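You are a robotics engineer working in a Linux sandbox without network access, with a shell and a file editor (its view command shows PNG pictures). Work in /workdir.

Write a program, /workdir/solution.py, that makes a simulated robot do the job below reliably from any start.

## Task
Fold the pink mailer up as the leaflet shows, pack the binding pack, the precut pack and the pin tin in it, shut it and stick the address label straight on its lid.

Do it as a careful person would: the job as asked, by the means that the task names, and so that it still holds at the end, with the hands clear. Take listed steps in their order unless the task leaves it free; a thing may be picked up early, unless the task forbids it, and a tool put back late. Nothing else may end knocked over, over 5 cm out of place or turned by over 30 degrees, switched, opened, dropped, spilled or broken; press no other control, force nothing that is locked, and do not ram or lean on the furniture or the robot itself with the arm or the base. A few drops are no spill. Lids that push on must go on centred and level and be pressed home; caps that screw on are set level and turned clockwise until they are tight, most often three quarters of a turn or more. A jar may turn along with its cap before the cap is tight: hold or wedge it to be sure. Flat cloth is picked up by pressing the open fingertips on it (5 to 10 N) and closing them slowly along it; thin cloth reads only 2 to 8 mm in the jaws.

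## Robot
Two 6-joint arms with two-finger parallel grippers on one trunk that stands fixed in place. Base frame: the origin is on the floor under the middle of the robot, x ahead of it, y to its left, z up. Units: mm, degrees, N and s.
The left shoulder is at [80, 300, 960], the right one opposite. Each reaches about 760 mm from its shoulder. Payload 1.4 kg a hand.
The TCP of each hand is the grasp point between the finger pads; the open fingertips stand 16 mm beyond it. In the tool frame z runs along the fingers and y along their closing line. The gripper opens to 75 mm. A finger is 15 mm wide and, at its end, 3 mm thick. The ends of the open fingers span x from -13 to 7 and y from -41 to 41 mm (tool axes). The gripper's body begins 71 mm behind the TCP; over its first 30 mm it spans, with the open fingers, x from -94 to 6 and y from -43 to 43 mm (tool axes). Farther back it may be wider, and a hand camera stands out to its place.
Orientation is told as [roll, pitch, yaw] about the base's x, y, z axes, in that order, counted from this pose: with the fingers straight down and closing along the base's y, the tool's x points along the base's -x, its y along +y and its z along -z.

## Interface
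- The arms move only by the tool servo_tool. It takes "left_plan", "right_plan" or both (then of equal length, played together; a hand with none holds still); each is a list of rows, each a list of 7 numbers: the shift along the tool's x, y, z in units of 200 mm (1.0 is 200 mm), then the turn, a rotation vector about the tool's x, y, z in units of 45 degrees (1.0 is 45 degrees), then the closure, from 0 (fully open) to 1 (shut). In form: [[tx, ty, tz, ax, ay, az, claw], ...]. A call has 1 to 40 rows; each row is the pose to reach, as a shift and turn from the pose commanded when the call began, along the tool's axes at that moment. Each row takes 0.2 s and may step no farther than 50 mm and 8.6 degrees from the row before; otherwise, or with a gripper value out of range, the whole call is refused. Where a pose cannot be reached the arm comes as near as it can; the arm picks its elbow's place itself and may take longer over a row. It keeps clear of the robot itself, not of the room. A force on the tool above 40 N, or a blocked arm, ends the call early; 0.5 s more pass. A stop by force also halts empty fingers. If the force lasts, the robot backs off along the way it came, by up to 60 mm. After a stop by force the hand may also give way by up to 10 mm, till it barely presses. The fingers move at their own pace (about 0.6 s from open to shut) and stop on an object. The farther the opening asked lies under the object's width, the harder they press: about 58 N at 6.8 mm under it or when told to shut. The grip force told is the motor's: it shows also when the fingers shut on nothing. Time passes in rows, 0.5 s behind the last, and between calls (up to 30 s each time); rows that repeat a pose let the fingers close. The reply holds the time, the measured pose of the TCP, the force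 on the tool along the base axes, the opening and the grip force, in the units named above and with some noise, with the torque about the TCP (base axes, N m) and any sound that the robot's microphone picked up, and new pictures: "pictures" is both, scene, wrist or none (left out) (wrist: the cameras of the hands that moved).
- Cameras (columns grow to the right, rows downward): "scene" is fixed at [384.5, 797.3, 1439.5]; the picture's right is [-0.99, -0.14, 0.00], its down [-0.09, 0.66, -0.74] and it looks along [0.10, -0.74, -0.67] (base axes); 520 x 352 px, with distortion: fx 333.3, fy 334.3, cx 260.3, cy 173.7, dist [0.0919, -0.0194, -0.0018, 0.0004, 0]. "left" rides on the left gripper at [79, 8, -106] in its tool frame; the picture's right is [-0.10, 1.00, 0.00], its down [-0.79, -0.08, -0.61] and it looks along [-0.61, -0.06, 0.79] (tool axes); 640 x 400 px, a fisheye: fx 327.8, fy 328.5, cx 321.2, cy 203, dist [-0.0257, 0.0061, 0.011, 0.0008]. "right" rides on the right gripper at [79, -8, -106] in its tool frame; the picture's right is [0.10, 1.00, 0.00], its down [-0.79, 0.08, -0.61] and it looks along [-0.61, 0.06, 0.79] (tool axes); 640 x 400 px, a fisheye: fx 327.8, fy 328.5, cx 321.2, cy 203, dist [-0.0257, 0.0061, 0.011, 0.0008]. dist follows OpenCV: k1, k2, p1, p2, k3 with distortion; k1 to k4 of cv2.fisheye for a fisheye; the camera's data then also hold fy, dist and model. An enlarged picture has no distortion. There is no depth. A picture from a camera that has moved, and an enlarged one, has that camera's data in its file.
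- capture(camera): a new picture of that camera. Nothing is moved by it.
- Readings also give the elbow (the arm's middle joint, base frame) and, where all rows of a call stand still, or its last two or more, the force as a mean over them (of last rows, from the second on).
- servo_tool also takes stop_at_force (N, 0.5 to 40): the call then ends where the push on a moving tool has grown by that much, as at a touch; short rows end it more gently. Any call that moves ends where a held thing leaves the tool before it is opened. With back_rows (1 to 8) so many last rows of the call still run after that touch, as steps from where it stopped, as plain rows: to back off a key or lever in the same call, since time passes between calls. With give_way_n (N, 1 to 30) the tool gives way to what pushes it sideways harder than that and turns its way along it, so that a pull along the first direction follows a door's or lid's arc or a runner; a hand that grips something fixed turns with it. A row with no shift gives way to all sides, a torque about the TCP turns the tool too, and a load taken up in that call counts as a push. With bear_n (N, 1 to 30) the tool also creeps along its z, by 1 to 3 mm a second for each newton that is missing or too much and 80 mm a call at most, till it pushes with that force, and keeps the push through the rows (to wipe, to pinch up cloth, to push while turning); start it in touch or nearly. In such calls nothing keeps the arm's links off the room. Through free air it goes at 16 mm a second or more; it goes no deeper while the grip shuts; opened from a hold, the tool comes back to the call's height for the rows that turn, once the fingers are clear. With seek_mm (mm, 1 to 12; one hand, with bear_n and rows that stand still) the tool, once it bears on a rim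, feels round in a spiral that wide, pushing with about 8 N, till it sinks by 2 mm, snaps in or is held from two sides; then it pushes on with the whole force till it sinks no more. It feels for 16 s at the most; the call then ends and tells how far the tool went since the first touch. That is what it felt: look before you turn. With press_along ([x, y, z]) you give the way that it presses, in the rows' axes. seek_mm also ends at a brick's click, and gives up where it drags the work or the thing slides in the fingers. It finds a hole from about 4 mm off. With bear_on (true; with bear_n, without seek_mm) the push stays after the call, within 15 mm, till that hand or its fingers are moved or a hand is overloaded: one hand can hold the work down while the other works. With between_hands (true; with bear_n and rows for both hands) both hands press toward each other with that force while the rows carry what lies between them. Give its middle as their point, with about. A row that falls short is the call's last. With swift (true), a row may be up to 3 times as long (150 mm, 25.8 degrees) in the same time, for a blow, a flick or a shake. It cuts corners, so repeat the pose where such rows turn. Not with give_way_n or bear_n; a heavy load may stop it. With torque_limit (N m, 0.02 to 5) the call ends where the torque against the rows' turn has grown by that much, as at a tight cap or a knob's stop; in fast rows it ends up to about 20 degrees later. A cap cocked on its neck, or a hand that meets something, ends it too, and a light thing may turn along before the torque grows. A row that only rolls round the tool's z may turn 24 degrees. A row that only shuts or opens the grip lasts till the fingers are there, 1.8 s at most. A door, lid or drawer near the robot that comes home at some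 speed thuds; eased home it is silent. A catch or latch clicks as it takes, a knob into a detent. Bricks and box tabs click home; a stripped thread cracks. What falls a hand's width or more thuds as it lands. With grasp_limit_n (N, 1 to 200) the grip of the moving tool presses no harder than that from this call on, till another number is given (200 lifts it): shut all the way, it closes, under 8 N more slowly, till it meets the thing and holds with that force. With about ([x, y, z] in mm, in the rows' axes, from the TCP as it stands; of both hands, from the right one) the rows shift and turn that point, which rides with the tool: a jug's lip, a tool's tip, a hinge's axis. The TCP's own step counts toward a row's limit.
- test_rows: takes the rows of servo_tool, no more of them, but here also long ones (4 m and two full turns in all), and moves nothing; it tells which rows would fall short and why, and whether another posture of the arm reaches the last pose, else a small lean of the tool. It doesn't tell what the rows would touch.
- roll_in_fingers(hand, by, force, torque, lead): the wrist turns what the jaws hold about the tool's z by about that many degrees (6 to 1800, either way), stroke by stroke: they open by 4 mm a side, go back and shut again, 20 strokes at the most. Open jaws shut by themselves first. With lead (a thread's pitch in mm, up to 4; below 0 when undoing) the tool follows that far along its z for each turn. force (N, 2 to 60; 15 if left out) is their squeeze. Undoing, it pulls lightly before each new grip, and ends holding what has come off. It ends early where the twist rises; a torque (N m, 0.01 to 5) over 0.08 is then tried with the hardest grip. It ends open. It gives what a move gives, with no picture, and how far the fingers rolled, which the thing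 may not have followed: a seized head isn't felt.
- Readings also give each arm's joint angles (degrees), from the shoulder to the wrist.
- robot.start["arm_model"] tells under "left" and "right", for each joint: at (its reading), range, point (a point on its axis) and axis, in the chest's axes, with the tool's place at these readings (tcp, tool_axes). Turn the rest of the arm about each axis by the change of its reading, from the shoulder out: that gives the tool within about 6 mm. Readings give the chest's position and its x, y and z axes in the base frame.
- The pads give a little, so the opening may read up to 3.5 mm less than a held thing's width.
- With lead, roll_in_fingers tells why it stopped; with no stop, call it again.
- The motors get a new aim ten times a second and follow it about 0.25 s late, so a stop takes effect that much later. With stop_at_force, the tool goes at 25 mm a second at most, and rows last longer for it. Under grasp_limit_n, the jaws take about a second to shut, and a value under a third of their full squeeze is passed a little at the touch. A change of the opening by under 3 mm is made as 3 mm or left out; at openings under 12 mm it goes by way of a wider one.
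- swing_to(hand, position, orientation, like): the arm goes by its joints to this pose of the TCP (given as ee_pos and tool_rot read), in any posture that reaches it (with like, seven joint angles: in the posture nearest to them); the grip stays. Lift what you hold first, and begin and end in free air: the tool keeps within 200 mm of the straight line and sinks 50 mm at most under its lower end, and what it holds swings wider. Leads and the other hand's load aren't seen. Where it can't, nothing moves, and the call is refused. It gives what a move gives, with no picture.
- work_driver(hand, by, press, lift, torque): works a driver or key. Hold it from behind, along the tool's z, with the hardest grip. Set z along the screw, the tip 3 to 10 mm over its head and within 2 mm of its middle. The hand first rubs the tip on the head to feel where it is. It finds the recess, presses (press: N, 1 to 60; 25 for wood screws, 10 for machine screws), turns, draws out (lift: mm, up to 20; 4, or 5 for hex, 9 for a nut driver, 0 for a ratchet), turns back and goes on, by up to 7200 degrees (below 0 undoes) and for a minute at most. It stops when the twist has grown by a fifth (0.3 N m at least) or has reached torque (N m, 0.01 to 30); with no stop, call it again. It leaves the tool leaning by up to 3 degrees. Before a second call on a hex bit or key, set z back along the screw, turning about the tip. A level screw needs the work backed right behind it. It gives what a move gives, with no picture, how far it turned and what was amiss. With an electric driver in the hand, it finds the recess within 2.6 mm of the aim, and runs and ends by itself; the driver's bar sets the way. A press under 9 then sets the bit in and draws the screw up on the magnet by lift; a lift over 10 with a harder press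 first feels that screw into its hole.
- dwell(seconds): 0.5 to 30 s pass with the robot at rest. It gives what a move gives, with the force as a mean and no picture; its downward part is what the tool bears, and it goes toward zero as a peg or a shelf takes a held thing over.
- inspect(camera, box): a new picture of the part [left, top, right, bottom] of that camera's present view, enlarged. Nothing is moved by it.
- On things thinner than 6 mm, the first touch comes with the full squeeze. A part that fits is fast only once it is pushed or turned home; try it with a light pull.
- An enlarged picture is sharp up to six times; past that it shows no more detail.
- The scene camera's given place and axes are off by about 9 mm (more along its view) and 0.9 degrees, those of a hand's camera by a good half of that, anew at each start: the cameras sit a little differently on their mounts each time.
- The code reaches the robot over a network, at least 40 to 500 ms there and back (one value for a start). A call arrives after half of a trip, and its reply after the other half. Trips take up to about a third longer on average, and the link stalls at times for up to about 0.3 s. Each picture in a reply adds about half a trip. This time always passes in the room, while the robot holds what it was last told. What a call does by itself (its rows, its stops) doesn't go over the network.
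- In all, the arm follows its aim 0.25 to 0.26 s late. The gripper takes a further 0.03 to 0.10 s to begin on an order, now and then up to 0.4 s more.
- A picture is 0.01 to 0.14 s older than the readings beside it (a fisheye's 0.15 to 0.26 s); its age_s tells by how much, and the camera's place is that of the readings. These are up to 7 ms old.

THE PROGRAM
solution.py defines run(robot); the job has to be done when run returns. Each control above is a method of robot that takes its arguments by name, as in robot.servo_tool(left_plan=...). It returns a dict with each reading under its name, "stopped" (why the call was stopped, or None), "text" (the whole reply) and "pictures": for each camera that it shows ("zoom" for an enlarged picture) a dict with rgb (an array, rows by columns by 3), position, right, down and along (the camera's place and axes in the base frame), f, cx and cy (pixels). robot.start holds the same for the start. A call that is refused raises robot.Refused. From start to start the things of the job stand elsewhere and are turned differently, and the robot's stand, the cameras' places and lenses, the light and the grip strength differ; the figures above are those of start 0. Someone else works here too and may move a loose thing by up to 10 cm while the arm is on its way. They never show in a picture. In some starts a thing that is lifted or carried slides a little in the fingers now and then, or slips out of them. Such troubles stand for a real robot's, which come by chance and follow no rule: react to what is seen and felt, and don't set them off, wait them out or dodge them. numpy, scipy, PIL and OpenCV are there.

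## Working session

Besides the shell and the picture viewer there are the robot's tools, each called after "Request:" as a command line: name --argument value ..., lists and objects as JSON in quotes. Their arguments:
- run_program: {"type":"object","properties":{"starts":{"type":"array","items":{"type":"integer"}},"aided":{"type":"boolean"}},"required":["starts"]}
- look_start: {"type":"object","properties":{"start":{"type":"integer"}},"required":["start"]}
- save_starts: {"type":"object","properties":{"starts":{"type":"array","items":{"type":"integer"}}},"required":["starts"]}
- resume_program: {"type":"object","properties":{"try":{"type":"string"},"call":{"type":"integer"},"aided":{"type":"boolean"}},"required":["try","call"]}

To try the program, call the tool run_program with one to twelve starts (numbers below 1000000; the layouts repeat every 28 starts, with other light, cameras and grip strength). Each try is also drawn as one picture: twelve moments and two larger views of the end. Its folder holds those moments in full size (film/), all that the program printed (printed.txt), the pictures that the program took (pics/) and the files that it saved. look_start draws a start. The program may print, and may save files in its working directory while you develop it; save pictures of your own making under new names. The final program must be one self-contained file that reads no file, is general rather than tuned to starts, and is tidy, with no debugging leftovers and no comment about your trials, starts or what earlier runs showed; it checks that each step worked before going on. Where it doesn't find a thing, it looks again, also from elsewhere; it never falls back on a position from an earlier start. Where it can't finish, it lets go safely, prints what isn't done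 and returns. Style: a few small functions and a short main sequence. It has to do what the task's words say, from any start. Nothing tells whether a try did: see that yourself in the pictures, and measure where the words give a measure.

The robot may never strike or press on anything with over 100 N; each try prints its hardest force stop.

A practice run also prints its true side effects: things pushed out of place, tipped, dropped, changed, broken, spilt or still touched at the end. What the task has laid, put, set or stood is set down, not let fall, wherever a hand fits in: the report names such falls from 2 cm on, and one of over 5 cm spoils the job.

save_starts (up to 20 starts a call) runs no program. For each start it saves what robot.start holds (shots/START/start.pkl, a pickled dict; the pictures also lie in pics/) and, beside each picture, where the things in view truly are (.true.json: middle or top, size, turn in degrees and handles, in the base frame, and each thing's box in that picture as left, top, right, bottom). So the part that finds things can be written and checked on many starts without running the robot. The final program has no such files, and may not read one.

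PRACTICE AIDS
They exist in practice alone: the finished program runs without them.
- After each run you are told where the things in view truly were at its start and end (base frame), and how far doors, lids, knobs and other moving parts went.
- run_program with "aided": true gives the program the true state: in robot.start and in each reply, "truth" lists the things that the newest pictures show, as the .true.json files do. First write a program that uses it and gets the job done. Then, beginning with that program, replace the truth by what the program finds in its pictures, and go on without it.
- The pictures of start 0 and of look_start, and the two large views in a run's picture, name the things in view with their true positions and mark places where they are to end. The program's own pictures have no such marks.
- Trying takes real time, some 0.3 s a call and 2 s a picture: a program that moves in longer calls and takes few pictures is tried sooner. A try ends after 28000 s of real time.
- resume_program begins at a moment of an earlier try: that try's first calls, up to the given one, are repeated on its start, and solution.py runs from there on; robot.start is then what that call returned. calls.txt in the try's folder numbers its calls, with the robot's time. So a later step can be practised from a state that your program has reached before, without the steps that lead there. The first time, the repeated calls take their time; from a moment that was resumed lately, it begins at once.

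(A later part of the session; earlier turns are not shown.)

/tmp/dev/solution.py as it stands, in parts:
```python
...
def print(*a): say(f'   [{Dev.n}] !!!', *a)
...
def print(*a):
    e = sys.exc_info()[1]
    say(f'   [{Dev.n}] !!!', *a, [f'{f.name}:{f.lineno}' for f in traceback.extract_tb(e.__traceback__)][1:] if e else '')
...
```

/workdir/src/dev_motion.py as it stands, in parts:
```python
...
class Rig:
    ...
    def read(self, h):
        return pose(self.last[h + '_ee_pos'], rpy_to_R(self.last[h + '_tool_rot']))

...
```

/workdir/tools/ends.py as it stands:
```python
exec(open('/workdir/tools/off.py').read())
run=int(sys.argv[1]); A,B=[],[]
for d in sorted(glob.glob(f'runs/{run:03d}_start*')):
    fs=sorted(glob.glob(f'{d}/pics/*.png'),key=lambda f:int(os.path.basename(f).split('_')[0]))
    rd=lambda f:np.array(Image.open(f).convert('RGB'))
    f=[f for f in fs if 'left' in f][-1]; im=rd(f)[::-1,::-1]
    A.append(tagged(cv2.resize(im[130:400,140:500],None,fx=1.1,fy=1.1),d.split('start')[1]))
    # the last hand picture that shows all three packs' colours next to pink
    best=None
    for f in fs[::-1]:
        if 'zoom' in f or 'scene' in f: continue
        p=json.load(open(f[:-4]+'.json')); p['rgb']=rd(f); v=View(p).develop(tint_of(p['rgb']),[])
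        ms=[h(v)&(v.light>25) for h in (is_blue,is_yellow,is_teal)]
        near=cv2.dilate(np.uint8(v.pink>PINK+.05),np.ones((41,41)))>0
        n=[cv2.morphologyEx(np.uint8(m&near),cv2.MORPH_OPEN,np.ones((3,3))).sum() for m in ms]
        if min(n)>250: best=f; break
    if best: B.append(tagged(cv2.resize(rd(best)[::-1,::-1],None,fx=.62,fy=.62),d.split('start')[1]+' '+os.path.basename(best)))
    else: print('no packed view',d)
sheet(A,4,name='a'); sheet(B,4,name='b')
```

View /workdir/view/a.png

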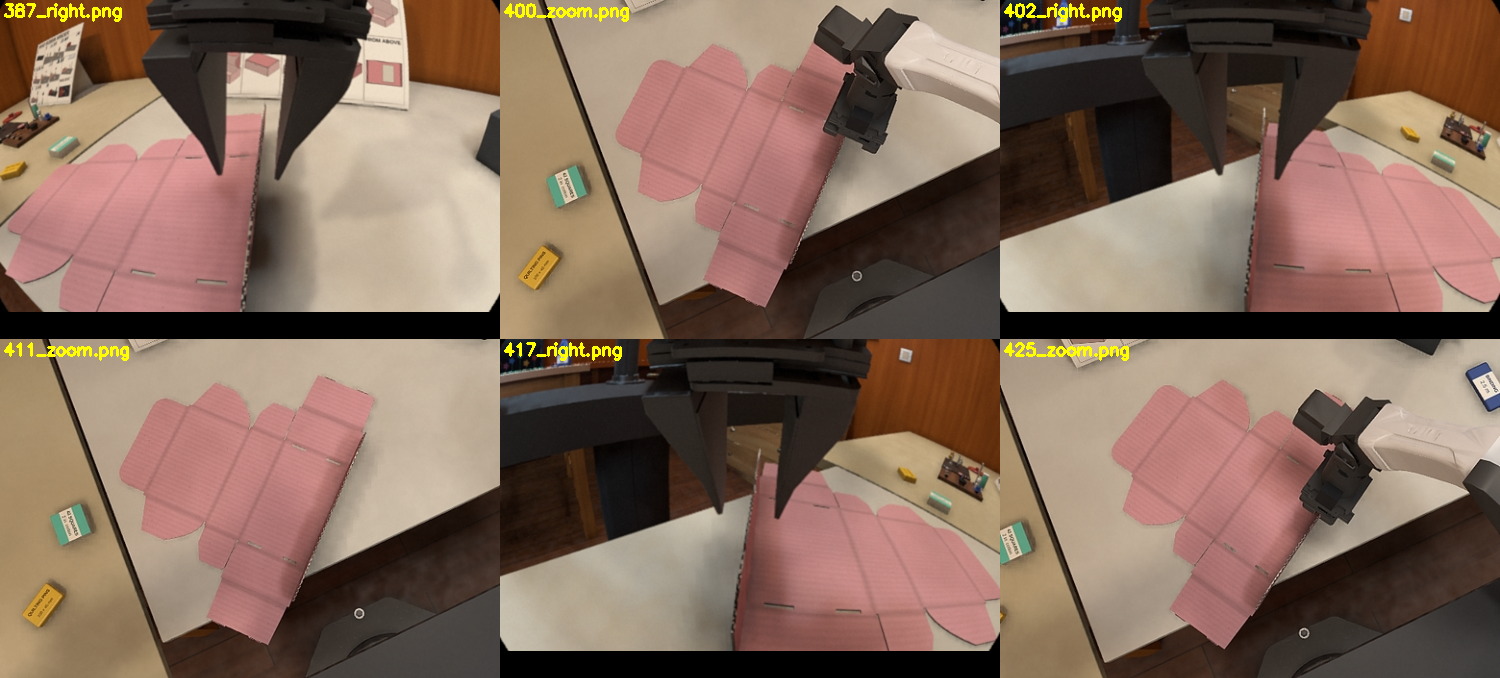

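```bash
cd /workdir && cmp solution.py clean086.py && python3 tools/lint.py; python3 -m pyflakes solution.py 2>&1 | head; grep -n "#" solution.py | grep -v "# -----" ; grep -nE "open\(|pickle|print\(|import " solution.py; python3 - <<'E'
import ast,re
s=open('/workdir/solution.py').read(); t=ast.parse(s)
fs=[(n.end_lineno-n.lineno+1,n.name) for n in ast.walk(t) if isinstance(n,ast.FunctionDef)]
print(len(fs),sorted(fs)[-6:])
print('unused',[n for _,n in fs if len(re.findall(r'\b'+n+r'\b',s))<2])
E
```

```text
longest line 132
python3.13: No module named pyflakes
17:FEEDER, LID = 75, 62  # the heights of the label's feeder and of the shut box
137:# Balls (centre, radius) that cover the hand, in the tool frame, and the arm's links, with all joints at zero.
997:WORKPLACE = (490, 60), (290, 570)  # its centre, and its span to either side
1255:# The side wall's way up and over: the angles of its outer and inner part, where the finger meets the inner part,
1256:# the hand's tilt and rake, its gap, and how far the pad lies from the finger's outside.
1260:# A wall that has sprung back is first set upright by the outer finger.
6:import contextlib
7:import functools
8:import itertools
10:import cv2
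11:import numpy as np
12:from scipy.optimize import least_squares
13:from scipy.spatial import cKDTree
14:from scipy.spatial.transform import Rotation
2326:            print(trouble)
2358:    print('Not done: ' + ', '.join(step[0] for step in steps) if steps else 'The mailer is packed, shut and labelled.')
269 [(23, 'park'), (23, 'shut'), (24, 'look'), (24, 'viewpoints'), (29, 'drag'), (30, 'find')]
unused ['run']
```

Request:
run_program --starts '[147,148,149,150,151,152,153,154,155,156,157,158]'

```text
start 147: the program ran to its end; ended at 1958 s after 999 calls; force stops 0; side effects: none; picture: runs/087_start147/film.png
truly, at the start (base frame, mm): pink mailer middle [409.0, 27.0, 741.0], turned -96.0 degrees; binding pack middle [378.0, -269.0, 748.0], turned -110.0 degrees; pink mailer inside top [413.0, 27.0, 742.0], turned -96.0 degrees; precut pack middle [617.0, 316.0, 748.0], turned -100.0 degrees; pin tin middle [555.0, 191.0, 748.0], turned 94.0 degrees; address label middle [594.0, -274.0, 815.0], turned -126.0 degrees; pink mailer right front ear middle [310.0, -80.0, 741.0], turned to -0.0 degrees (shut 90.0, open 0.0); pink mailer right wall top middle [393.0, -130.0, 741.0], turned to 0.0 degrees (shut 90.0, open 0.0); pink mailer right inner wall middle [390.0, -162.0, 741.0], turned to 0.0 degrees (shut 90.0, open 0.0); pink mailer right outer wall middle [397.0, -96.0, 741.0], turned to -0.0 degrees (shut 90.0, open 0.0); pink mailer front wall middle [320.0, 36.0, 741.0], turned to 0.0 degrees (shut 90.0, open 0.0); pink mailer right back ear middle [485.0, -97.0, 741.0], turned to 0.0 degrees (shut 90.0, open 0.0); pink mailer back wall middle [498.0, 19.0, 741.0], turned to -0.0 degrees (shut 90.0, open 0.0); pink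 mailer right lid wing middle [577.0, -98.0, 741.0], turned to 0.0 degrees (shut 90.0, open 0.0); pink mailer left front ear middle [333.0, 152.0, 741.0], turned to -0.0 degrees (shut 90.0, open 0.0); pink mailer left outer wall middle [421.0, 151.0, 741.0], turned to -0.0 degrees (shut 90.0, open 0.0)
truly, at the end (base frame, mm): address label middle [450.0, -81.0, 802.0], turned -79.0 degrees; cone pin middle [410.0, -575.0, 784.0], turned -90.0 degrees; cone pin middle [455.0, -575.0, 784.0], turned -90.0 degrees
truly, parts that move: pink mailer right front ear turns from 90 (shut) to 0 (open) degrees: -0 at the start, -0.2 to 146.7 on the way, 89.5 at the end; pink mailer right wall top turns from 90 (shut) to 0 (open) degrees: 0 at the start, 0 to 104.1 on the way, 88.7 at the end; pink mailer right inner wall turns from 90 (shut) to 0 (open) degrees: 0 at the start, 0 to 106 on the way, 90.6 at the end; pink mailer right outer wall turns from 90 (shut) to 0 (open) degrees: -0 at the start, -0 to 90.4 on the way, 89.6 at the end; pink mailer front wall turns from 90 (shut) to 0 (open) degrees: 0 at the start, 0 to 134.4 on the way, 89.4 at the end; pink mailer right back ear turns from 90 (shut) to 0 (open) degrees: 0 at the start, -78.8 to 146.7 on the way, 89.5 at the end; pink mailer back wall turns from 90 (shut) to 0 (open) degrees: -0 at the start, -0.7 to 156.5 on the way, 91 at the end; pink mailer right lid wing turns from 90 (shut) to 0 (open) degrees: 0 at the start, 0 to 145.6 on the way, 89.1 at the end
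the left hand missed the lid
The mailer is packed, shut and labelled.

start 148: the program ran to its end; ended at 2068 s after 973 calls; force stops 0; side effects: none; picture: runs/087_start148/film.png
truly, at the start (base frame, mm): pink mailer middle [487.0, 9.0, 741.0], turned 42.0 degrees; binding pack middle [484.0, -243.0, 748.0], turned 89.0 degrees; pink mailer inside top [484.0, 12.0, 742.0], turned 42.0 degrees; precut pack middle [506.0, 271.0, 748.0], turned -34.0 degrees; pin tin middle [510.0, 362.0, 748.0], turned 30.0 degrees; address label middle [612.0, -223.0, 815.0], turned -60.0 degrees; cone pin middle [460.0, -525.0, 784.0], turned -90.0 degrees; cone pin middle [505.0, -525.0, 784.0], turned -90.0 degrees; cone pin middle [550.0, -525.0, 784.0], turned -90.0 degrees; thread guide middle [535.0, -428.0, 753.0], turned -180.0 degrees; square mast middle [600.0, -525.0, 834.0], turned -90.0 degrees; pink mailer tuck flap middle [311.0, 205.0, 741.0], turned to -0.0 degrees (shut 90.0, open 0.0); pink mailer right lid wing middle [447.0, 215.0, 741.0], turned to 0.0 degrees (shut 90.0, open 0.0); pink mailer left inner wall middle [345.0, -118.0, 741.0], turned to 0.0 degrees (shut 90.0, open 0.0); pink mailer lid middle [368.0, 142.0, 741.0], turned to -0.0 degrees (shut 90.0, open 0.0)
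truly, at the end (base frame, mm): address label middle [429.0, -50.0, 802.0], turned -78.0 degrees; cone pin middle [460.0, -525.0, 784.0], turned -90.0 degrees
truly, parts that move: pink mailer tuck flap turns from 90 (shut) to 0 (open) degrees: -0 at the start, -0 to 125.1 on the way, 88.6 at the end; pink mailer right lid wing turns from 90 (shut) to 0 (open) degrees: 0 at the start, 0 to 150.3 on the way, 89.7 at the end; pink mailer left inner wall turns from 90 (shut) to 0 (open) degrees: 0 at the start, -13.5 to 108.1 on the way, 91.1 at the end; pink mailer lid turns from 90 (shut) to 0 (open) degrees: -0 at the start, -85.2 to 91 on the way, 91 at the end; pink mailer left lid wing turns from 90 (shut) to 0 (open) degrees: 0 at the start, 0 to 155.2 on the way, 92.6 at the end; pink mailer back wall turns from 90 (shut) to 0 (open) degrees: -0 at the start, -0.9 to 131.5 on the way, 91.1 at the end; pink mailer left back ear turns from 90 (shut) to 0 (open) degrees: 0 at the start, -81 to 145.1 on the way, 89.5 at the end; pink mailer right back ear turns from 90 (shut) to 0 (open) degrees: 0 at the start, -81 to 146.1 on the way, 89.5 at the end
the label is not between the fingers
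The mailer is packed, shut and labelled.

start 149: the program ran to its end; ended at 2044 s after 1076 calls; force stops 0; side effects: none; picture: runs/087_start149/film.png
truly, at the start (base frame, mm): pink mailer middle [302.0, 57.0, 741.0], turned -106.0 degrees; binding pack middle [380.0, -232.0, 748.0], turned -132.0 degrees; pink mailer inside top [306.0, 56.0, 742.0], turned -106.0 degrees; precut pack middle [236.0, 280.0, 748.0], turned 64.0 degrees; pin tin middle [336.0, 408.0, 748.0], turned -98.0 degrees; address label middle [502.0, -260.0, 815.0], turned -116.0 degrees; pink mailer right back ear middle [353.0, -80.0, 741.0], turned to 0.0 degrees (shut 90.0, open 0.0); pink mailer right wall top middle [257.0, -94.0, 741.0], turned to 0.0 degrees (shut 90.0, open 0.0); pink mailer right inner wall middle [248.0, -126.0, 741.0], turned to 0.0 degrees (shut 90.0, open 0.0); pink mailer right outer wall middle [266.0, -62.0, 741.0], turned to -0.0 degrees (shut 90.0, open 0.0); pink mailer right lid wing middle [443.0, -98.0, 741.0], turned to 0.0 degrees (shut 90.0, open 0.0); pink mailer left outer wall middle [337.0, 176.0, 741.0], turned to -0.0 degrees (shut 90.0, open 0.0); pink mailer left front ear middle [250.0, 194.0, 741.0], turned to -0.0 degrees (shut 90.0, open 0.0); pink mailer left wall top middle [346.0, 208.0, 741.0], turned to 0.0 degrees (shut 90.0, open 0.0); pink mailer left inner wall middle [356.0, 240.0, 741.0], turned to 0.0 degrees (shut 90.0, open 0.0); pink mailer right front ear middle [184.0, -30.0, 741.0], turned to -0.0 degrees (shut 90.0, open 0.0)
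truly, at the end (base frame, mm): address label middle [445.0, -66.0, 802.0], turned -76.0 degrees; cone pin middle [360.0, -525.0, 784.0], turned -90.0 degrees; cone pin middle [405.0, -525.0, 784.0], turned -90.0 degrees; cone pin middle [450.0, -525.0, 784.0], turned -90.0 degrees; thread guide middle [435.0, -428.0, 753.0], turned -180.0 degrees
truly, parts that move: pink mailer right back ear turns from 90 (shut) to 0 (open) degrees: 0 at the start, -72.3 to 140.8 on the way, 89.5 at the end; pink mailer right wall top turns from 90 (shut) to 0 (open) degrees: 0 at the start, 0 to 104.1 on the way, 87.6 at the end; pink mailer right inner wall turns from 90 (shut) to 0 (open) degrees: 0 at the start, 0 to 106 on the way, 91.7 at the end; pink mailer right outer wall turns from 90 (shut) to 0 (open) degrees: -0 at the start, -0 to 90.4 on the way, 89.6 at the end; pink mailer right lid wing turns from 90 (shut) to 0 (open) degrees: 0 at the start, 0 to 145.7 on the way, 89.1 at the end; pink mailer left outer wall turns from 90 (shut) to 0 (open) degrees: -0 at the start, -8.4 to 90.4 on the way, 89.6 at the end; pink mailer left front ear turns from 90 (shut) to 0 (open) degrees: -0 at the start, -0.4 to 147.6 on the way, 90.1 at the end; pink mailer left wall top turns from 90 (shut) to 0 (open) degrees: 0 at the start, -13.3 to 103 on the way, 88.6 at the end
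the pin tin is not between the fingers
the blank has been moved
The mailer is packed, shut and labelled.

start 150: the program ran to its end; ended at 1950 s after 952 calls; force stops 0; side effects: none; picture: runs/087_start150/film.png
truly, at the start (base frame, mm): pink mailer middle [383.0, -60.0, 741.0], turned -122.0 degrees; binding pack middle [276.0, -255.0, 750.0], turned 96.0 degrees; pink mailer inside top [387.0, -62.0, 742.0], turned -122.0 degrees; precut pack middle [306.0, 237.0, 748.0], turned -13.0 degrees; pin tin middle [412.0, 251.0, 748.0], turned 76.0 degrees; address label middle [492.0, -374.0, 815.0], turned -116.0 degrees; pink mailer front wall middle [308.0, -13.0, 741.0], turned to 0.0 degrees (shut 90.0, open 0.0); pink mailer left front ear middle [370.0, 86.0, 741.0], turned to -0.0 degrees (shut 90.0, open 0.0); pink mailer right wall top middle [301.0, -194.0, 741.0], turned to -0.0 degrees (shut 90.0, open 0.0); pink mailer right inner wall middle [283.0, -222.0, 741.0], turned to -0.0 degrees (shut 90.0, open 0.0); pink mailer right outer wall middle [318.0, -166.0, 741.0], turned to -0.0 degrees (shut 90.0, open 0.0); pink mailer right back ear middle [397.0, -205.0, 741.0], turned to 0.0 degrees (shut 90.0, open 0.0); pink mailer right front ear middle [247.0, -113.0, 741.0], turned to -0.0 degrees (shut 90.0, open 0.0); pink mailer left outer wall middle [449.0, 46.0, 741.0], turned to -0.0 degrees (shut 90.0, open 0.0); pink mailer right lid wing middle [479.0, -246.0, 741.0], turned to 0.0 degrees (shut 90.0, open 0.0); pink mailer left wall top middle [466.0, 75.0, 741.0], turned to 0.0 degrees (shut 90.0, open 0.0)
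truly, at the end (base frame, mm): address label middle [440.0, -52.0, 802.0], turned -75.0 degrees; cone pin middle [410.0, -625.0, 784.0], turned -90.0 degrees; cone pin middle [455.0, -625.0, 784.0], turned -90.0 degrees
truly, parts that move: pink mailer front wall turns from 90 (shut) to 0 (open) degrees: 0 at the start, 0 to 137.2 on the way, 89.4 at the end; pink mailer left front ear turns from 90 (shut) to 0 (open) degrees: -0 at the start, -0.6 to 148.8 on the way, 89.5 at the end; pink mailer right wall top turns from 90 (shut) to 0 (open) degrees: -0 at the start, -0 to 104.1 on the way, 87.6 at the end; pink mailer right inner wall turns from 90 (shut) to 0 (open) degrees: -0 at the start, -0 to 108.3 on the way, 91.7 at the end; pink mailer right outer wall turns from 90 (shut) to 0 (open) degrees: -0 at the start, -0 to 90.4 on the way, 89.6 at the end; pink mailer right back ear turns from 90 (shut) to 0 (open) degrees: 0 at the start, -79.4 to 142.2 on the way, 89.5 at the end; pink mailer right front ear turns from 90 (shut) to 0 (open) degrees: -0 at the start, -0.6 to 144.8 on the way, 89.5 at the end; pink mailer left outer wall turns from 90 (shut) to 0 (open) degrees: -0 at the start, -8.1 to 90.4 on the way, 89.6 at the end
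The mailer is packed, shut and labelled.

start 151: the program ran to its end; ended at 2295 s after 1046 calls; force stops 0; side effects: none; picture: runs/087_start151/film.png
truly, at the start (base frame, mm): pink mailer middle [426.0, 197.0, 741.0], turned -119.0 degrees; binding pack middle [483.0, -181.0, 748.0], turned -104.0 degrees; pink mailer inside top [430.0, 195.0, 742.0], turned -119.0 degrees; precut pack middle [360.0, 398.0, 748.0], turned 22.0 degrees; pin tin middle [560.0, 391.0, 749.0], turned -129.0 degrees; address label middle [600.0, -227.0, 815.0], turned -83.0 degrees; pink mailer front wall middle [348.0, 240.0, 741.0], turned to -0.0 degrees (shut 90.0, open 0.0); cone pin middle [460.0, -525.0, 784.0], turned -90.0 degrees; pink mailer left front ear middle [405.0, 341.0, 741.0], turned to -0.0 degrees (shut 90.0, open 0.0); pink mailer right front ear middle [293.0, 136.0, 741.0], turned to -0.0 degrees (shut 90.0, open 0.0); pink mailer left outer wall middle [486.0, 306.0, 741.0], turned to -0.0 degrees (shut 90.0, open 0.0); pink mailer right outer wall middle [367.0, 87.0, 741.0], turned to -0.0 degrees (shut 90.0, open 0.0); cone pin middle [505.0, -525.0, 784.0], turned -90.0 degrees; pink mailer left wall top middle [502.0, 335.0, 741.0], turned to -0.0 degrees (shut 90.0, open 0.0); pink mailer back wall middle [505.0, 154.0, 741.0], turned to -0.0 degrees (shut 90.0, open 0.0); pink mailer right wall top middle [351.0, 58.0, 741.0], turned to 0.0 degrees (shut 90.0, open 0.0)
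truly, at the end (base frame, mm): address label middle [430.0, -37.0, 802.0], turned -79.0 degrees
truly, parts that move: pink mailer front wall turns from 90 (shut) to 0 (open) degrees: -0 at the start, -0 to 135 on the way, 89.3 at the end; pink mailer left front ear turns from 90 (shut) to 0 (open) degrees: -0 at the start, -0.4 to 144.9 on the way, 90 at the end; pink mailer right front ear turns from 90 (shut) to 0 (open) degrees: -0 at the start, -0.2 to 141.8 on the way, 89.5 at the end; pink mailer left outer wall turns from 90 (shut) to 0 (open) degrees: -0 at the start, -7.2 to 90.4 on the way, 89.6 at the end; pink mailer right outer wall turns from 90 (shut) to 0 (open) degrees: -0 at the start, -0 to 90.4 on the way, 89.6 at the end; pink mailer left wall top turns from 90 (shut) to 0 (open) degrees: -0 at the start, -10.6 to 103.7 on the way, 88.2 at the end; pink mailer back wall turns from 90 (shut) to 0 (open) degrees: -0 at the start, -1.9 to 142.3 on the way, 91 at the end; pink mailer right wall top turns from 90 (shut) to 0 (open) degrees: 0 at the start, 0 to 104.1 on the way, 87.8 at the end
the back crease stands at 84 degrees
The mailer is packed, shut and labelled.

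start 152: the program ran to its end; ended at 2050 s after 948 calls; force stops 0; side effects: none; picture: runs/087_start152/film.png
truly, at the start (base frame, mm): pink mailer middle [424.0, 82.0, 741.0], turned -65.0 degrees; binding pack middle [395.0, -293.0, 748.0], turned 133.0 degrees; pink mailer inside top [428.0, 84.0, 742.0], turned -65.0 degrees; precut pack middle [433.0, 389.0, 748.0], turned -154.0 degrees; pin tin middle [606.0, 345.0, 748.0], turned 151.0 degrees; address label middle [552.0, -227.0, 815.0], turned -129.0 degrees; pink mailer right front ear middle [393.0, -61.0, 741.0], turned to -0.0 degrees (shut 90.0, open 0.0); pink mailer front wall middle [343.0, 45.0, 741.0], turned to 0.0 degrees (shut 90.0, open 0.0); pink mailer right outer wall middle [476.0, -31.0, 741.0], turned to -0.0 degrees (shut 90.0, open 0.0); pink mailer right wall top middle [490.0, -61.0, 741.0], turned to 0.0 degrees (shut 90.0, open 0.0); pink mailer right inner wall middle [504.0, -91.0, 741.0], turned to 0.0 degrees (shut 90.0, open 0.0); pink mailer left front ear middle [296.0, 152.0, 741.0], turned to -0.0 degrees (shut 90.0, open 0.0); label feeder middle [582.0, -251.0, 777.0], turned -129.0 degrees; pink mailer right back ear middle [553.0, 13.0, 741.0], turned to 0.0 degrees (shut 90.0, open 0.0); pink mailer left inner wall middle [345.0, 256.0, 741.0], turned to 0.0 degrees (shut 90.0, open 0.0); pink mailer back wall middle [506.0, 120.0, 741.0], turned to -0.0 degrees (shut 90.0, open 0.0)
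truly, at the end (base frame, mm): address label middle [441.0, -39.0, 802.0], turned -76.0 degrees; cone pin middle [460.0, -575.0, 784.0], turned -90.0 degrees
truly, parts that move: pink mailer right front ear turns from 90 (shut) to 0 (open) degrees: -0 at the start, -1.4 to 147 on the way, 89.5 at the end; pink mailer front wall turns from 90 (shut) to 0 (open) degrees: 0 at the start, 0 to 137.7 on the way, 89.4 at the end; pink mailer right outer wall turns from 90 (shut) to 0 (open) degrees: -0 at the start, -0 to 90.4 on the way, 89.6 at the end; pink mailer right wall top turns from 90 (shut) to 0 (open) degrees: 0 at the start, 0 to 104.1 on the way, 87.6 at the end; pink mailer right inner wall turns from 90 (shut) to 0 (open) degrees: 0 at the start, 0 to 107.3 on the way, 91.7 at the end; pink mailer left front ear turns from 90 (shut) to 0 (open) degrees: -0 at the start, -1.2 to 147.5 on the way, 89.5 at the end; pink mailer right back ear turns from 90 (shut) to 0 (open) degrees: 0 at the start, -79.4 to 143.2 on the way, 89.5 at the end; pink mailer left inner wall turns from 90 (shut) to 0 (open) degrees: 0 at the start, -10.8 to 107.5 on the way, 90.5 at the end
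The mailer is packed, shut and labelled.

start 153: the program ran to its end; ended at 1855 s after 958 calls; force stops 0; side effects: none; picture: runs/087_start153/film.png
truly, at the start (base frame, mm): pink mailer middle [466.0, 172.0, 741.0], turned -97.0 degrees; binding pack middle [446.0, -148.0, 748.0], turned -121.0 degrees; pink mailer inside top [470.0, 172.0, 742.0], turned -97.0 degrees; precut pack middle [662.0, 370.0, 748.0], turned 3.0 degrees; pin tin middle [565.0, 466.0, 748.0], turned -163.0 degrees; address label middle [631.0, -138.0, 815.0], turned -84.0 degrees; pink mailer left front ear middle [392.0, 298.0, 741.0], turned to -0.0 degrees (shut 90.0, open 0.0); pink mailer front wall middle [377.0, 182.0, 741.0], turned to 0.0 degrees (shut 90.0, open 0.0); pink mailer right front ear middle [365.0, 66.0, 741.0], turned to -0.0 degrees (shut 90.0, open 0.0); pink mailer left outer wall middle [480.0, 296.0, 741.0], turned to -0.0 degrees (shut 90.0, open 0.0); pink mailer left wall top middle [484.0, 329.0, 741.0], turned to 0.0 degrees (shut 90.0, open 0.0); pink mailer left inner wall middle [488.0, 362.0, 741.0], turned to 0.0 degrees (shut 90.0, open 0.0); pink mailer right inner wall middle [444.0, -17.0, 741.0], turned to 0.0 degrees (shut 90.0, open 0.0); pink mailer right wall top middle [448.0, 15.0, 741.0], turned to 0.0 degrees (shut 90.0, open 0.0); pink mailer right outer wall middle [451.0, 49.0, 741.0], turned to -0.0 degrees (shut 90.0, open 0.0); pink mailer left back ear middle [566.0, 278.0, 741.0], turned to 0.0 degrees (shut 90.0, open 0.0)
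truly, at the end (base frame, mm): address label middle [421.0, -43.0, 802.0], turned -79.0 degrees
truly, parts that move: pink mailer left front ear turns from 90 (shut) to 0 (open) degrees: -0 at the start, -0.4 to 147.7 on the way, 89.5 at the end; pink mailer front wall turns from 90 (shut) to 0 (open) degrees: 0 at the start, 0 to 134.5 on the way, 89.4 at the end; pink mailer right front ear turns from 90 (shut) to 0 (open) degrees: -0 at the start, -0.2 to 143.3 on the way, 89.5 at the end; pink mailer left outer wall turns from 90 (shut) to 0 (open) degrees: -0 at the start, -7.7 to 90.4 on the way, 89.6 at the end; pink mailer left wall top turns from 90 (shut) to 0 (open) degrees: 0 at the start, -11 to 103.6 on the way, 89.1 at the end; pink mailer left inner wall turns from 90 (shut) to 0 (open) degrees: 0 at the start, -11.3 to 106.7 on the way, 90.3 at the end; pink mailer right inner wall turns from 90 (shut) to 0 (open) degrees: 0 at the start, 0 to 108.6 on the way, 91.3 at the end; pink mailer right wall top turns from 90 (shut) to 0 (open) degrees: 0 at the start, 0 to 104 on the way, 88.1 at the end
The mailer is packed, shut and labelled.

start 154: the program ran to its end; ended at 1940 s after 1034 calls; force stops 0; side effects: none; picture: runs/087_start154/film.png
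truly, at the start (base frame, mm): pink mailer middle [495.0, 171.0, 741.0], turned -156.0 degrees; binding pack middle [401.0, -237.0, 748.0], turned 116.0 degrees; pink mailer inside top [496.0, 167.0, 742.0], turned -156.0 degrees; precut pack middle [354.0, 319.0, 748.0], turned -120.0 degrees; pin tin middle [478.0, 367.0, 748.0], turned -148.0 degrees; address label middle [523.0, -286.0, 815.0], turned -94.0 degrees; pink mailer right front ear middle [352.0, 205.0, 741.0], turned to -0.0 degrees (shut 90.0, open 0.0); pink mailer right lid wing middle [467.0, -37.0, 741.0], turned to 0.0 degrees (shut 90.0, open 0.0); pink mailer right back ear middle [423.0, 44.0, 741.0], turned to 0.0 degrees (shut 90.0, open 0.0); pink mailer right outer wall middle [381.0, 121.0, 741.0], turned to -0.0 degrees (shut 90.0, open 0.0); pink mailer right inner wall middle [320.0, 94.0, 741.0], turned to 0.0 degrees (shut 90.0, open 0.0); pink mailer right wall top middle [350.0, 108.0, 741.0], turned to 0.0 degrees (shut 90.0, open 0.0); pink mailer front wall middle [459.0, 253.0, 741.0], turned to 0.0 degrees (shut 90.0, open 0.0); pink mailer lid middle [566.0, 8.0, 741.0], turned to 0.0 degrees (shut 90.0, open 0.0); pink mailer back wall middle [531.0, 89.0, 741.0], turned to -0.0 degrees (shut 90.0, open 0.0); pink mailer left front ear middle [566.0, 298.0, 741.0], turned to -0.0 degrees (shut 90.0, open 0.0)
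truly, at the end (base frame, mm): address label middle [423.0, -77.0, 802.0], turned -80.0 degrees; cone pin middle [410.0, -575.0, 784.0], turned -90.0 degrees
truly, parts that move: pink mailer right front ear turns from 90 (shut) to 0 (open) degrees: -0 at the start, -1.5 to 147.8 on the way, 89.5 at the end; pink mailer right lid wing turns from 90 (shut) to 0 (open) degrees: 0 at the start, 0 to 149.2 on the way, 89.2 at the end; pink mailer right back ear turns from 90 (shut) to 0 (open) degrees: 0 at the start, -80.3 to 142.4 on the way, 89.5 at the end; pink mailer right outer wall turns from 90 (shut) to 0 (open) degrees: -0 at the start, -0 to 90.4 on the way, 89.6 at the end; pink mailer right inner wall turns from 90 (shut) to 0 (open) degrees: 0 at the start, 0 to 107.7 on the way, 91.1 at the end; pink mailer right wall top turns from 90 (shut) to 0 (open) degrees: 0 at the start, -0.1 to 104.1 on the way, 88.2 at the end; pink mailer front wall turns from 90 (shut) to 0 (open) degrees: 0 at the start, 0 to 137.9 on the way, 89.4 at the end; pink mailer lid turns from 90 (shut) to 0 (open) degrees: 0 at the start, -85.5 to 91.1 on the way, 91.1 at the end
the binding pack is not between the fingers
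The mailer is packed, shut and labelled.

start 155: the program ran to its end; ended at 1946 s after 977 calls; force stops 0; side effects: none; picture: runs/087_start155/film.png
truly, at the start (base frame, mm): pink mailer middle [451.0, -2.0, 741.0], turned -79.0 degrees; binding pack middle [588.0, -312.0, 748.0], turned -131.0 degrees; pink mailer inside top [455.0, -1.0, 742.0], turned -79.0 degrees; precut pack middle [455.0, 288.0, 748.0], turned -24.0 degrees; pin tin middle [690.0, 262.0, 748.0], turned 166.0 degrees; address label middle [687.0, -320.0, 815.0], turned -77.0 degrees; pink mailer left front ear middle [343.0, 97.0, 741.0], turned to -0.0 degrees (shut 90.0, open 0.0); pink mailer left outer wall middle [428.0, 120.0, 741.0], turned to -0.0 degrees (shut 90.0, open 0.0); pink mailer left wall top middle [422.0, 153.0, 741.0], turned to 0.0 degrees (shut 90.0, open 0.0); pink mailer left inner wall middle [416.0, 185.0, 741.0], turned to 0.0 degrees (shut 90.0, open 0.0); pink mailer front wall middle [363.0, -18.0, 741.0], turned to 0.0 degrees (shut 90.0, open 0.0); pink mailer left back ear middle [516.0, 129.0, 741.0], turned to 0.0 degrees (shut 90.0, open 0.0); pink mailer back wall middle [539.0, 14.0, 741.0], turned to -0.0 degrees (shut 90.0, open 0.0); pink mailer right front ear middle [386.0, -133.0, 741.0], turned to -0.0 degrees (shut 90.0, open 0.0); cone pin middle [510.0, -625.0, 784.0], turned -90.0 degrees; pink mailer right outer wall middle [473.0, -125.0, 741.0], turned to -0.0 degrees (shut 90.0, open 0.0)
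truly, at the end (base frame, mm): address label middle [448.0, -50.0, 802.0], turned -76.0 degrees
truly, parts that move: pink mailer left front ear turns from 90 (shut) to 0 (open) degrees: -0 at the start, -0.6 to 147 on the way, 89.5 at the end; pink mailer left outer wall turns from 90 (shut) to 0 (open) degrees: -0 at the start, -7 to 90.4 on the way, 89.6 at the end; pink mailer left wall top turns from 90 (shut) to 0 (open) degrees: 0 at the start, -11.3 to 100.8 on the way, 88.1 at the end; pink mailer left inner wall turns from 90 (shut) to 0 (open) degrees: 0 at the start, -11.7 to 107.4 on the way, 91.3 at the end; pink mailer front wall turns from 90 (shut) to 0 (open) degrees: 0 at the start, 0 to 137.1 on the way, 89.3 at the end; pink mailer left back ear turns from 90 (shut) to 0 (open) degrees: 0 at the start, -80 to 162.9 on the way, 90 at the end; pink mailer back wall turns from 90 (shut) to 0 (open) degrees: -0 at the start, -1.4 to 164.7 on the way, 91.1 at the end; pink mailer right front ear turns from 90 (shut) to 0 (open) degrees: -0 at the start, -0.5 to 146.5 on the way, 89.5 at the end
The mailer is packed, shut and labelled.

start 156: the program ran to its end; ended at 1814 s after 978 calls; force stops 0; side effects: none; picture: runs/087_start156/film.png
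truly, at the start (base frame, mm): pink mailer middle [490.0, 19.0, 741.0], turned 142.0 degrees; binding pack middle [330.0, -350.0, 748.0], turned 116.0 degrees; pink mailer inside top [488.0, 16.0, 742.0], turned 142.0 degrees; precut pack middle [334.0, 248.0, 748.0], turned -123.0 degrees; pin tin middle [481.0, 239.0, 748.0], turned 22.0 degrees; address label middle [592.0, -363.0, 815.0], turned -122.0 degrees; pink mailer right inner wall middle [341.0, 137.0, 741.0], turned to 0.0 degrees (shut 90.0, open 0.0); pink mailer right wall top middle [367.0, 117.0, 741.0], turned to 0.0 degrees (shut 90.0, open 0.0); pink mailer lid middle [380.0, -121.0, 741.0], turned to 0.0 degrees (shut 90.0, open 0.0); pink mailer right lid wing middle [294.0, -55.0, 741.0], turned to 0.0 degrees (shut 90.0, open 0.0); pink mailer tuck flap middle [327.0, -188.0, 741.0], turned to -0.0 degrees (shut 90.0, open 0.0); pink mailer right outer wall middle [393.0, 96.0, 741.0], turned to -0.0 degrees (shut 90.0, open 0.0); pink mailer right back ear middle [344.0, 22.0, 741.0], turned to 0.0 degrees (shut 90.0, open 0.0); pink mailer back wall middle [435.0, -52.0, 741.0], turned to -0.0 degrees (shut 90.0, open 0.0); pink mailer right front ear middle [453.0, 160.0, 741.0], turned to -0.0 degrees (shut 90.0, open 0.0); pink mailer left lid wing middle [464.0, -189.0, 741.0], turned to 0.0 degrees (shut 90.0, open 0.0)
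truly, at the end (base frame, mm): address label middle [434.0, -45.0, 802.0], turned -78.0 degrees; cone pin middle [410.0, -675.0, 784.0], turned -90.0 degrees
truly, parts that move: pink mailer right inner wall turns from 90 (shut) to 0 (open) degrees: 0 at the start, 0 to 107.5 on the way, 91.6 at the end; pink mailer right wall top turns from 90 (shut) to 0 (open) degrees: 0 at the start, 0 to 104.2 on the way, 87.8 at the end; pink mailer lid turns from 90 (shut) to 0 (open) degrees: 0 at the start, -83.1 to 91 on the way, 91 at the end; pink mailer right lid wing turns from 90 (shut) to 0 (open) degrees: 0 at the start, 0 to 152.2 on the way, 91.1 at the end; pink mailer tuck flap turns from 90 (shut) to 0 (open) degrees: -0 at the start, -0.7 to 121.6 on the way, 88.6 at the end; pink mailer right outer wall turns from 90 (shut) to 0 (open) degrees: -0 at the start, -0 to 90.4 on the way, 89.6 at the end; pink mailer right back ear turns from 90 (shut) to 0 (open) degrees: 0 at the start, -79.6 to 145.2 on the way, 89.5 at the end; pink mailer back wall turns from 90 (shut) to 0 (open) degrees: -0 at the start, -1.9 to 132.1 on the way, 91.1 at the end
The mailer is packed, shut and labelled.

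start 157: the program ran to its end; ended at 3569 s after 1918 calls; force stops 0; side effects: none; picture: runs/087_start157/film.png
truly, at the start (base frame, mm): pink mailer middle [456.0, 154.0, 741.0], turned -102.0 degrees; binding pack middle [488.0, -304.0, 748.0], turned 107.0 degrees; pink mailer inside top [460.0, 153.0, 742.0], turned -102.0 degrees; precut pack middle [680.0, 253.0, 750.0], turned -51.0 degrees; pin tin middle [621.0, 365.0, 748.0], turned 104.0 degrees; address label middle [702.0, -219.0, 815.0], turned -57.0 degrees; pink mailer right inner wall middle [415.0, -32.0, 741.0], turned to 0.0 degrees (shut 90.0, open 0.0); pink mailer right wall top middle [422.0, 0.0, 741.0], turned to 0.0 degrees (shut 90.0, open 0.0); pink mailer right front ear middle [345.0, 59.0, 741.0], turned to -0.0 degrees (shut 90.0, open 0.0); pink mailer right outer wall middle [429.0, 32.0, 741.0], turned to -0.0 degrees (shut 90.0, open 0.0); pink mailer right back ear middle [517.0, 21.0, 741.0], turned to 0.0 degrees (shut 90.0, open 0.0); pink mailer front wall middle [369.0, 173.0, 741.0], turned to 0.0 degrees (shut 90.0, open 0.0); pink mailer left front ear middle [395.0, 287.0, 741.0], turned to -0.0 degrees (shut 90.0, open 0.0); pink mailer right lid wing middle [608.0, 10.0, 741.0], turned to 0.0 degrees (shut 90.0, open 0.0); pink mailer back wall middle [543.0, 135.0, 741.0], turned to -0.0 degrees (shut 90.0, open 0.0); pink mailer left inner wall middle [497.0, 340.0, 741.0], turned to 0.0 degrees (shut 90.0, open 0.0)
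truly, at the end (base frame, mm): pink mailer middle [456.0, 154.0, 741.0], turned -102.0 degrees; binding pack middle [488.0, -304.0, 748.0], turned 107.0 degrees; pink mailer inside top [460.0, 153.0, 742.0], turned -102.0 degrees; precut pack middle [680.0, 253.0, 750.0], turned -51.0 degrees; pin tin middle [621.0, 365.0, 748.0], turned 104.0 degrees; address label middle [702.0, -219.0, 815.0], turned -57.0 degrees
truly, parts that move: pink mailer right inner wall turns from 90 (shut) to 0 (open) degrees: 0 at the start, 0 to 0 on the way, 0 at the end; pink mailer right wall top turns from 90 (shut) to 0 (open) degrees: 0 at the start, 0 to 0 on the way, 0 at the end; pink mailer right front ear turns from 90 (shut) to 0 (open) degrees: -0 at the start, -0 to -0 on the way, -0 at the end; pink mailer right outer wall turns from 90 (shut) to 0 (open) degrees: -0 at the start, -0 to -0 on the way, -0 at the end; pink mailer right back ear turns from 90 (shut) to 0 (open) degrees: 0 at the start, 0 to 0 on the way, 0 at the end; pink mailer front wall turns from 90 (shut) to 0 (open) degrees: 0 at the start, 0 to 0 on the way, 0 at the end; pink mailer left front ear turns from 90 (shut) to 0 (open) degrees: -0 at the start, -0 to -0 on the way, -0 at the end; pink mailer right lid wing turns from 90 (shut) to 0 (open) degrees: 0 at the start, 0 to 0 on the way, 0 at the end
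the hands could not be calibrated on the blank
the hands could not be calibrated on the blank
the hands could not be calibrated on the blank
the hands could not be calibrated on the blank
the hands could not be calibrated on the blank
the hands could not be calibrated on the blank
Not done: find the mailer, find the packs, move the binding pack aside, move the precut pack aside, move the pin tin aside, raise the front wall, raise the back wall, build the left wall, build the right wall, pack the binding pack, pack the precut pack, pack the pin tin, fold the tuck, fold the right wing, make room for the left wing, fold the left wing, shut the lid, stick the label on, press the label down, check lid and label

start 158: the program ran to its end; ended at 1916 s after 952 calls; force stops 0; side effects: none; picture: runs/087_start158/film.png
truly, at the start (base frame, mm): pink mailer middle [417.0, -23.0, 741.0], turned -108.0 degrees; binding pack middle [514.0, -300.0, 748.0], turned 110.0 degrees; pink mailer inside top [421.0, -25.0, 742.0], turned -108.0 degrees; precut pack middle [312.0, 255.0, 748.0], turned 119.0 degrees; pin tin middle [404.0, 249.0, 748.0], turned -178.0 degrees; address label middle [616.0, -316.0, 815.0], turned -85.0 degrees; pink mailer left front ear middle [369.0, 115.0, 741.0], turned to -0.0 degrees (shut 90.0, open 0.0); pink mailer front wall middle [332.0, 3.0, 741.0], turned to 0.0 degrees (shut 90.0, open 0.0); pink mailer left outer wall middle [455.0, 95.0, 741.0], turned to -0.0 degrees (shut 90.0, open 0.0); pink mailer left wall top middle [465.0, 127.0, 741.0], turned to 0.0 degrees (shut 90.0, open 0.0); pink mailer left inner wall middle [475.0, 158.0, 741.0], turned to 0.0 degrees (shut 90.0, open 0.0); cone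 pin middle [410.0, -625.0, 784.0], turned -90.0 degrees; pink mailer right front ear middle [298.0, -108.0, 741.0], turned to -0.0 degrees (shut 90.0, open 0.0); pink mailer left back ear middle [536.0, 62.0, 741.0], turned to 0.0 degrees (shut 90.0, open 0.0); cone pin middle [455.0, -625.0, 784.0], turned -90.0 degrees; pink mailer back wall middle [503.0, -50.0, 741.0], turned to -0.0 degrees (shut 90.0, open 0.0)
truly, at the end (base frame, mm): address label middle [429.0, -60.0, 802.0], turned -74.0 degrees; cone pin middle [410.0, -625.0, 784.0], turned -90.0 degrees
truly, parts that move: pink mailer left front ear turns from 90 (shut) to 0 (open) degrees: -0 at the start, -0.6 to 144.5 on the way, 89.5 at the end; pink mailer front wall turns from 90 (shut) to 0 (open) degrees: 0 at the start, 0 to 137 on the way, 89.4 at the end; pink mailer left outer wall turns from 90 (shut) to 0 (open) degrees: -0 at the start, -7.3 to 90.4 on the way, 89.6 at the end; pink mailer left wall top turns from 90 (shut) to 0 (open) degrees: 0 at the start, -11.7 to 103.6 on the way, 88.4 at the end; pink mailer left inner wall turns from 90 (shut) to 0 (open) degrees: 0 at the start, -12.1 to 105.8 on the way, 91 at the end; pink mailer right front ear turns from 90 (shut) to 0 (open) degrees: -0 at the start, -0.3 to 145.5 on the way, 89.5 at the end; pink mailer left back ear turns from 90 (shut) to 0 (open) degrees: 0 at the start, -80.3 to 145.3 on the way, 89.5 at the end; pink mailer back wall turns from 90 (shut) to 0 (open) degrees: -0 at the start, -0.7 to 142.6 on the way, 91 at the end
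The mailer is packed, shut and labelled.
```

```bash
cd /workdir && python3 tools/ends.py 087 && ls runs | tail -15 && cat runs/087_start157/printed.txt && cat final/g_calibrate.py
```

```text
no packed view runs/087_start157
086_start144
086_start145
086_start146
087_start147
087_start148
087_start149
087_start150
087_start151
087_start152
087_start153
087_start154
087_start155
087_start156
087_start157
087_start158
the hands could not be calibrated on the blank
the hands could not be calibrated on the blank
the hands could not be calibrated on the blank
the hands could not be calibrated on the blank
the hands could not be calibrated on the blank
the hands could not be calibrated on the blank
Not done: find the mailer, find the packs, move the binding pack aside, move the precut pack aside, move the pin tin aside, raise the front wall, raise the back wall, build the left wall, build the right wall, pack the binding pack, pack the precut pack, pack the pin tin, fold the tuck, fold the right wing, make room for the left wing, fold the left wing, shut the lid, stick the label on, press the label down, check lid and label


# ---------------------------------------------------------------- calibrating on the flat blank

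FLAW_SPREAD = np.repeat([3, 3, 0.7, 1], [6, 3, 3, 6])
SPREADS = np.r_[FLAW_SPREAD, FLAW_SPREAD, 12, 12, 25, 1, 1, 1, 5, 1, 1]
SIGHTING_NOISE = np.diag(np.repeat([0.6, 0.15], 3) ** 2)
FLAT = Mailer(EYE).angles


def mailer_in(view, angles, M, span, turn):
    return Estimate([view], search_mailer([view], angles, M, span, turn), angles, np.repeat([25, 5], 3), {}, 20)


def sight_blank(rig, view, hand):
    """Notes how the blank lies before a camera."""
    seen = mailer_in(view, FLAT, rig.box.M, 45, 8)
    if seen.seen > 60 and seen.agreement > 0.7:
        weights = np.linalg.cholesky(inv(seen.covariance + SIGHTING_NOISE)).T
        q = hand.motor_joints(hand.joints()) if hand else np.zeros(6)
        rig.sightings.append((hand.side if hand else 0, q, inv(view.T) @ seen.M, weights))
        fit_flaws(rig)


def fit_flaws(rig):
    """Finds the flaws of arms, cameras and trunk, and the blank's place, that explain the sightings."""
    sides, q, seen, weights = map(np.array, zip(*rig.sightings))

    def adopt(x):
        rig.left.flaws, rig.right.flaws, rig.scene_flaws, rig.trunk_flaws, place = np.split(x, (18, 36, 42, 45))
        rig.left.trunk = rig.right.trunk = pose(960 * UP) @ nudge(np.r_[0, 0, rig.trunk_flaws, 0]) @ pose(-960 * UP)
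        rig.box.M = lying(*place)

    def misfit(x):
        adopt(x)
        cameras = np.tile(rig.scene.T @ nudge(rig.scene_flaws), (len(q), 1, 1))
        for hand in rig.hands:
            own = q[sides == hand.side]
            cameras[sides == hand.side] = hand.forward(own + slack(own, hand.flaws)) @ hand.camera @ nudge(hand.flaws[6:12])
        return np.r_[(weights @ change(seen, inv(cameras) @ rig.box.M)[..., None]).ravel(), x[:45] / SPREADS]

    start = np.r_[rig.left.flaws, rig.right.flaws, rig.scene_flaws, rig.trunk_flaws, rig.box.M[:2, 3], yaw_of(rig.box.M)]
    adopt(least_squares(misfit, start, loss='soft_l1', f_scale=2, max_nfev=8).x)


def viewpoints(hand, count):
    """Tool poses, as unlike as may be, from which the hand's camera sees the mailer well."""
    def some(low, high):
        return chance.uniform(low, high, 3000)

    chance = np.random.default_rng(0)
    R = lean(hand.side * some(-130, 40), some(0, 55), some(-110, 110))
    targets = apply(hand.rig.box.M, np.c_[some(-60, 60), some(0, 110), some(0, 0)])
    T = at(targets - (R @ hand.camera[:3, 2]) * some(240, 380)[:, None], R, hand.camera[:3, 3])
    q, margin = hand.solve(T)
    shapes = hand.shapes(q)
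    balls = shapes[:, 0]
    good = (margin > 10) & ((balls[..., 2] - RADII).min(1) > TABLE + 105) & (balls[..., 0].max(1) < 590)
    good &= (stand_gap(shapes) > 40) & ((R @ hand.camera[:3, 2])[:, 2] < -0.6) & (abs(balls[:, :12, 1]).max(1) < 400)
    good &= hand.room(q, 75, cKDTree(hand.rig.box.points()))[1] > 50
    good[good] = arm_gap(shapes[good], hand.other.shapes(hand.other.joints())) > 60
    T, q = T[good], q[good] * (1.5, 2, 1.5, 1, 1, 0.7)
    chosen = [norm(q - q.mean(0)).argmin()] if good.any() else []
    while len(chosen) < min(count, len(q)):
        chosen.append(norm(q[:, None] - q[chosen]).min(1).argmax())
    tour = chosen[:1]
    while len(tour) < len(chosen):
        tour.append(min(set(chosen) - set(tour), key=lambda k: norm(q[k] - q[tour[-1]])))
    return T[tour]


def glances(hand, count):
    """Views of the mailer from a free hand, one after another; then the hand goes to its rest."""
    for T in viewpoints(hand, count):
        hand.travel(T, 75)
        yield hand_view(hand)
    hand.rest()


def overviews(rig):
    """Views of the whole table, one after another: from the scene camera, then from the hands held high."""
    rig.rest()
    yield scene_view(rig)
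    for hand in rig.hands:
        for x, y, towards in ((330, 300, 0), (330, 330, -80), (350, 90, 40)):
            hand.other.rest()
            hand.travel(at((x, y * hand.side, 955), lean(towards * hand.side, 0)), 75)
            yield hand_view(hand)
        hand.rest()


def find_mailer(rig, angles, agreement):
    """Looks for the mailer all over the table; returns its pose."""
    for view in overviews(rig):
        seen = max((mailer_in(view, angles, lying(440, 40, yaw), 280, 20) for yaw in range(0, 360, 45)),
                   key=lambda e: e.seen * e.agreement ** 2)
        if seen.seen > 160 * agreement and seen.agreement > agreement:
            heart = apply(seen.M, HEART)
            heart += (heart - view.T[:3, 3]) * (heart[2] - TABLE) / (view.T[2, 3] - heart[2])
            return lying(*heart[:2], yaw_of(seen.M)) @ pose(-HEART)
    raise Failed('the mailer was not found')


def calibrate(rig, count=12):
    """Looks at the flat blank from many postures, to learn where the hands and cameras truly are."""
    for _ in range(3):
        rig.box, rig.sightings = Mailer(find_mailer(rig, FLAT, 0.75)), []
        rig.rest()
        sight_blank(rig, scene_view(rig, rig.box.points()), None)
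        for hand in rig.hands:
            for view in glances(hand, count):
                sight_blank(rig, view, hand)
        again = Estimate([scene_view(rig, rig.box.points())], rig.box.M, FLAT, (1, 1, 0.5, 0.1, 0.1, 0.3), {}, 5)
        if again.agreement > 0.6 and len(rig.sightings) > 1.5 * count:
            return
    raise Failed('the hands could not be calibrated on the blank')
```

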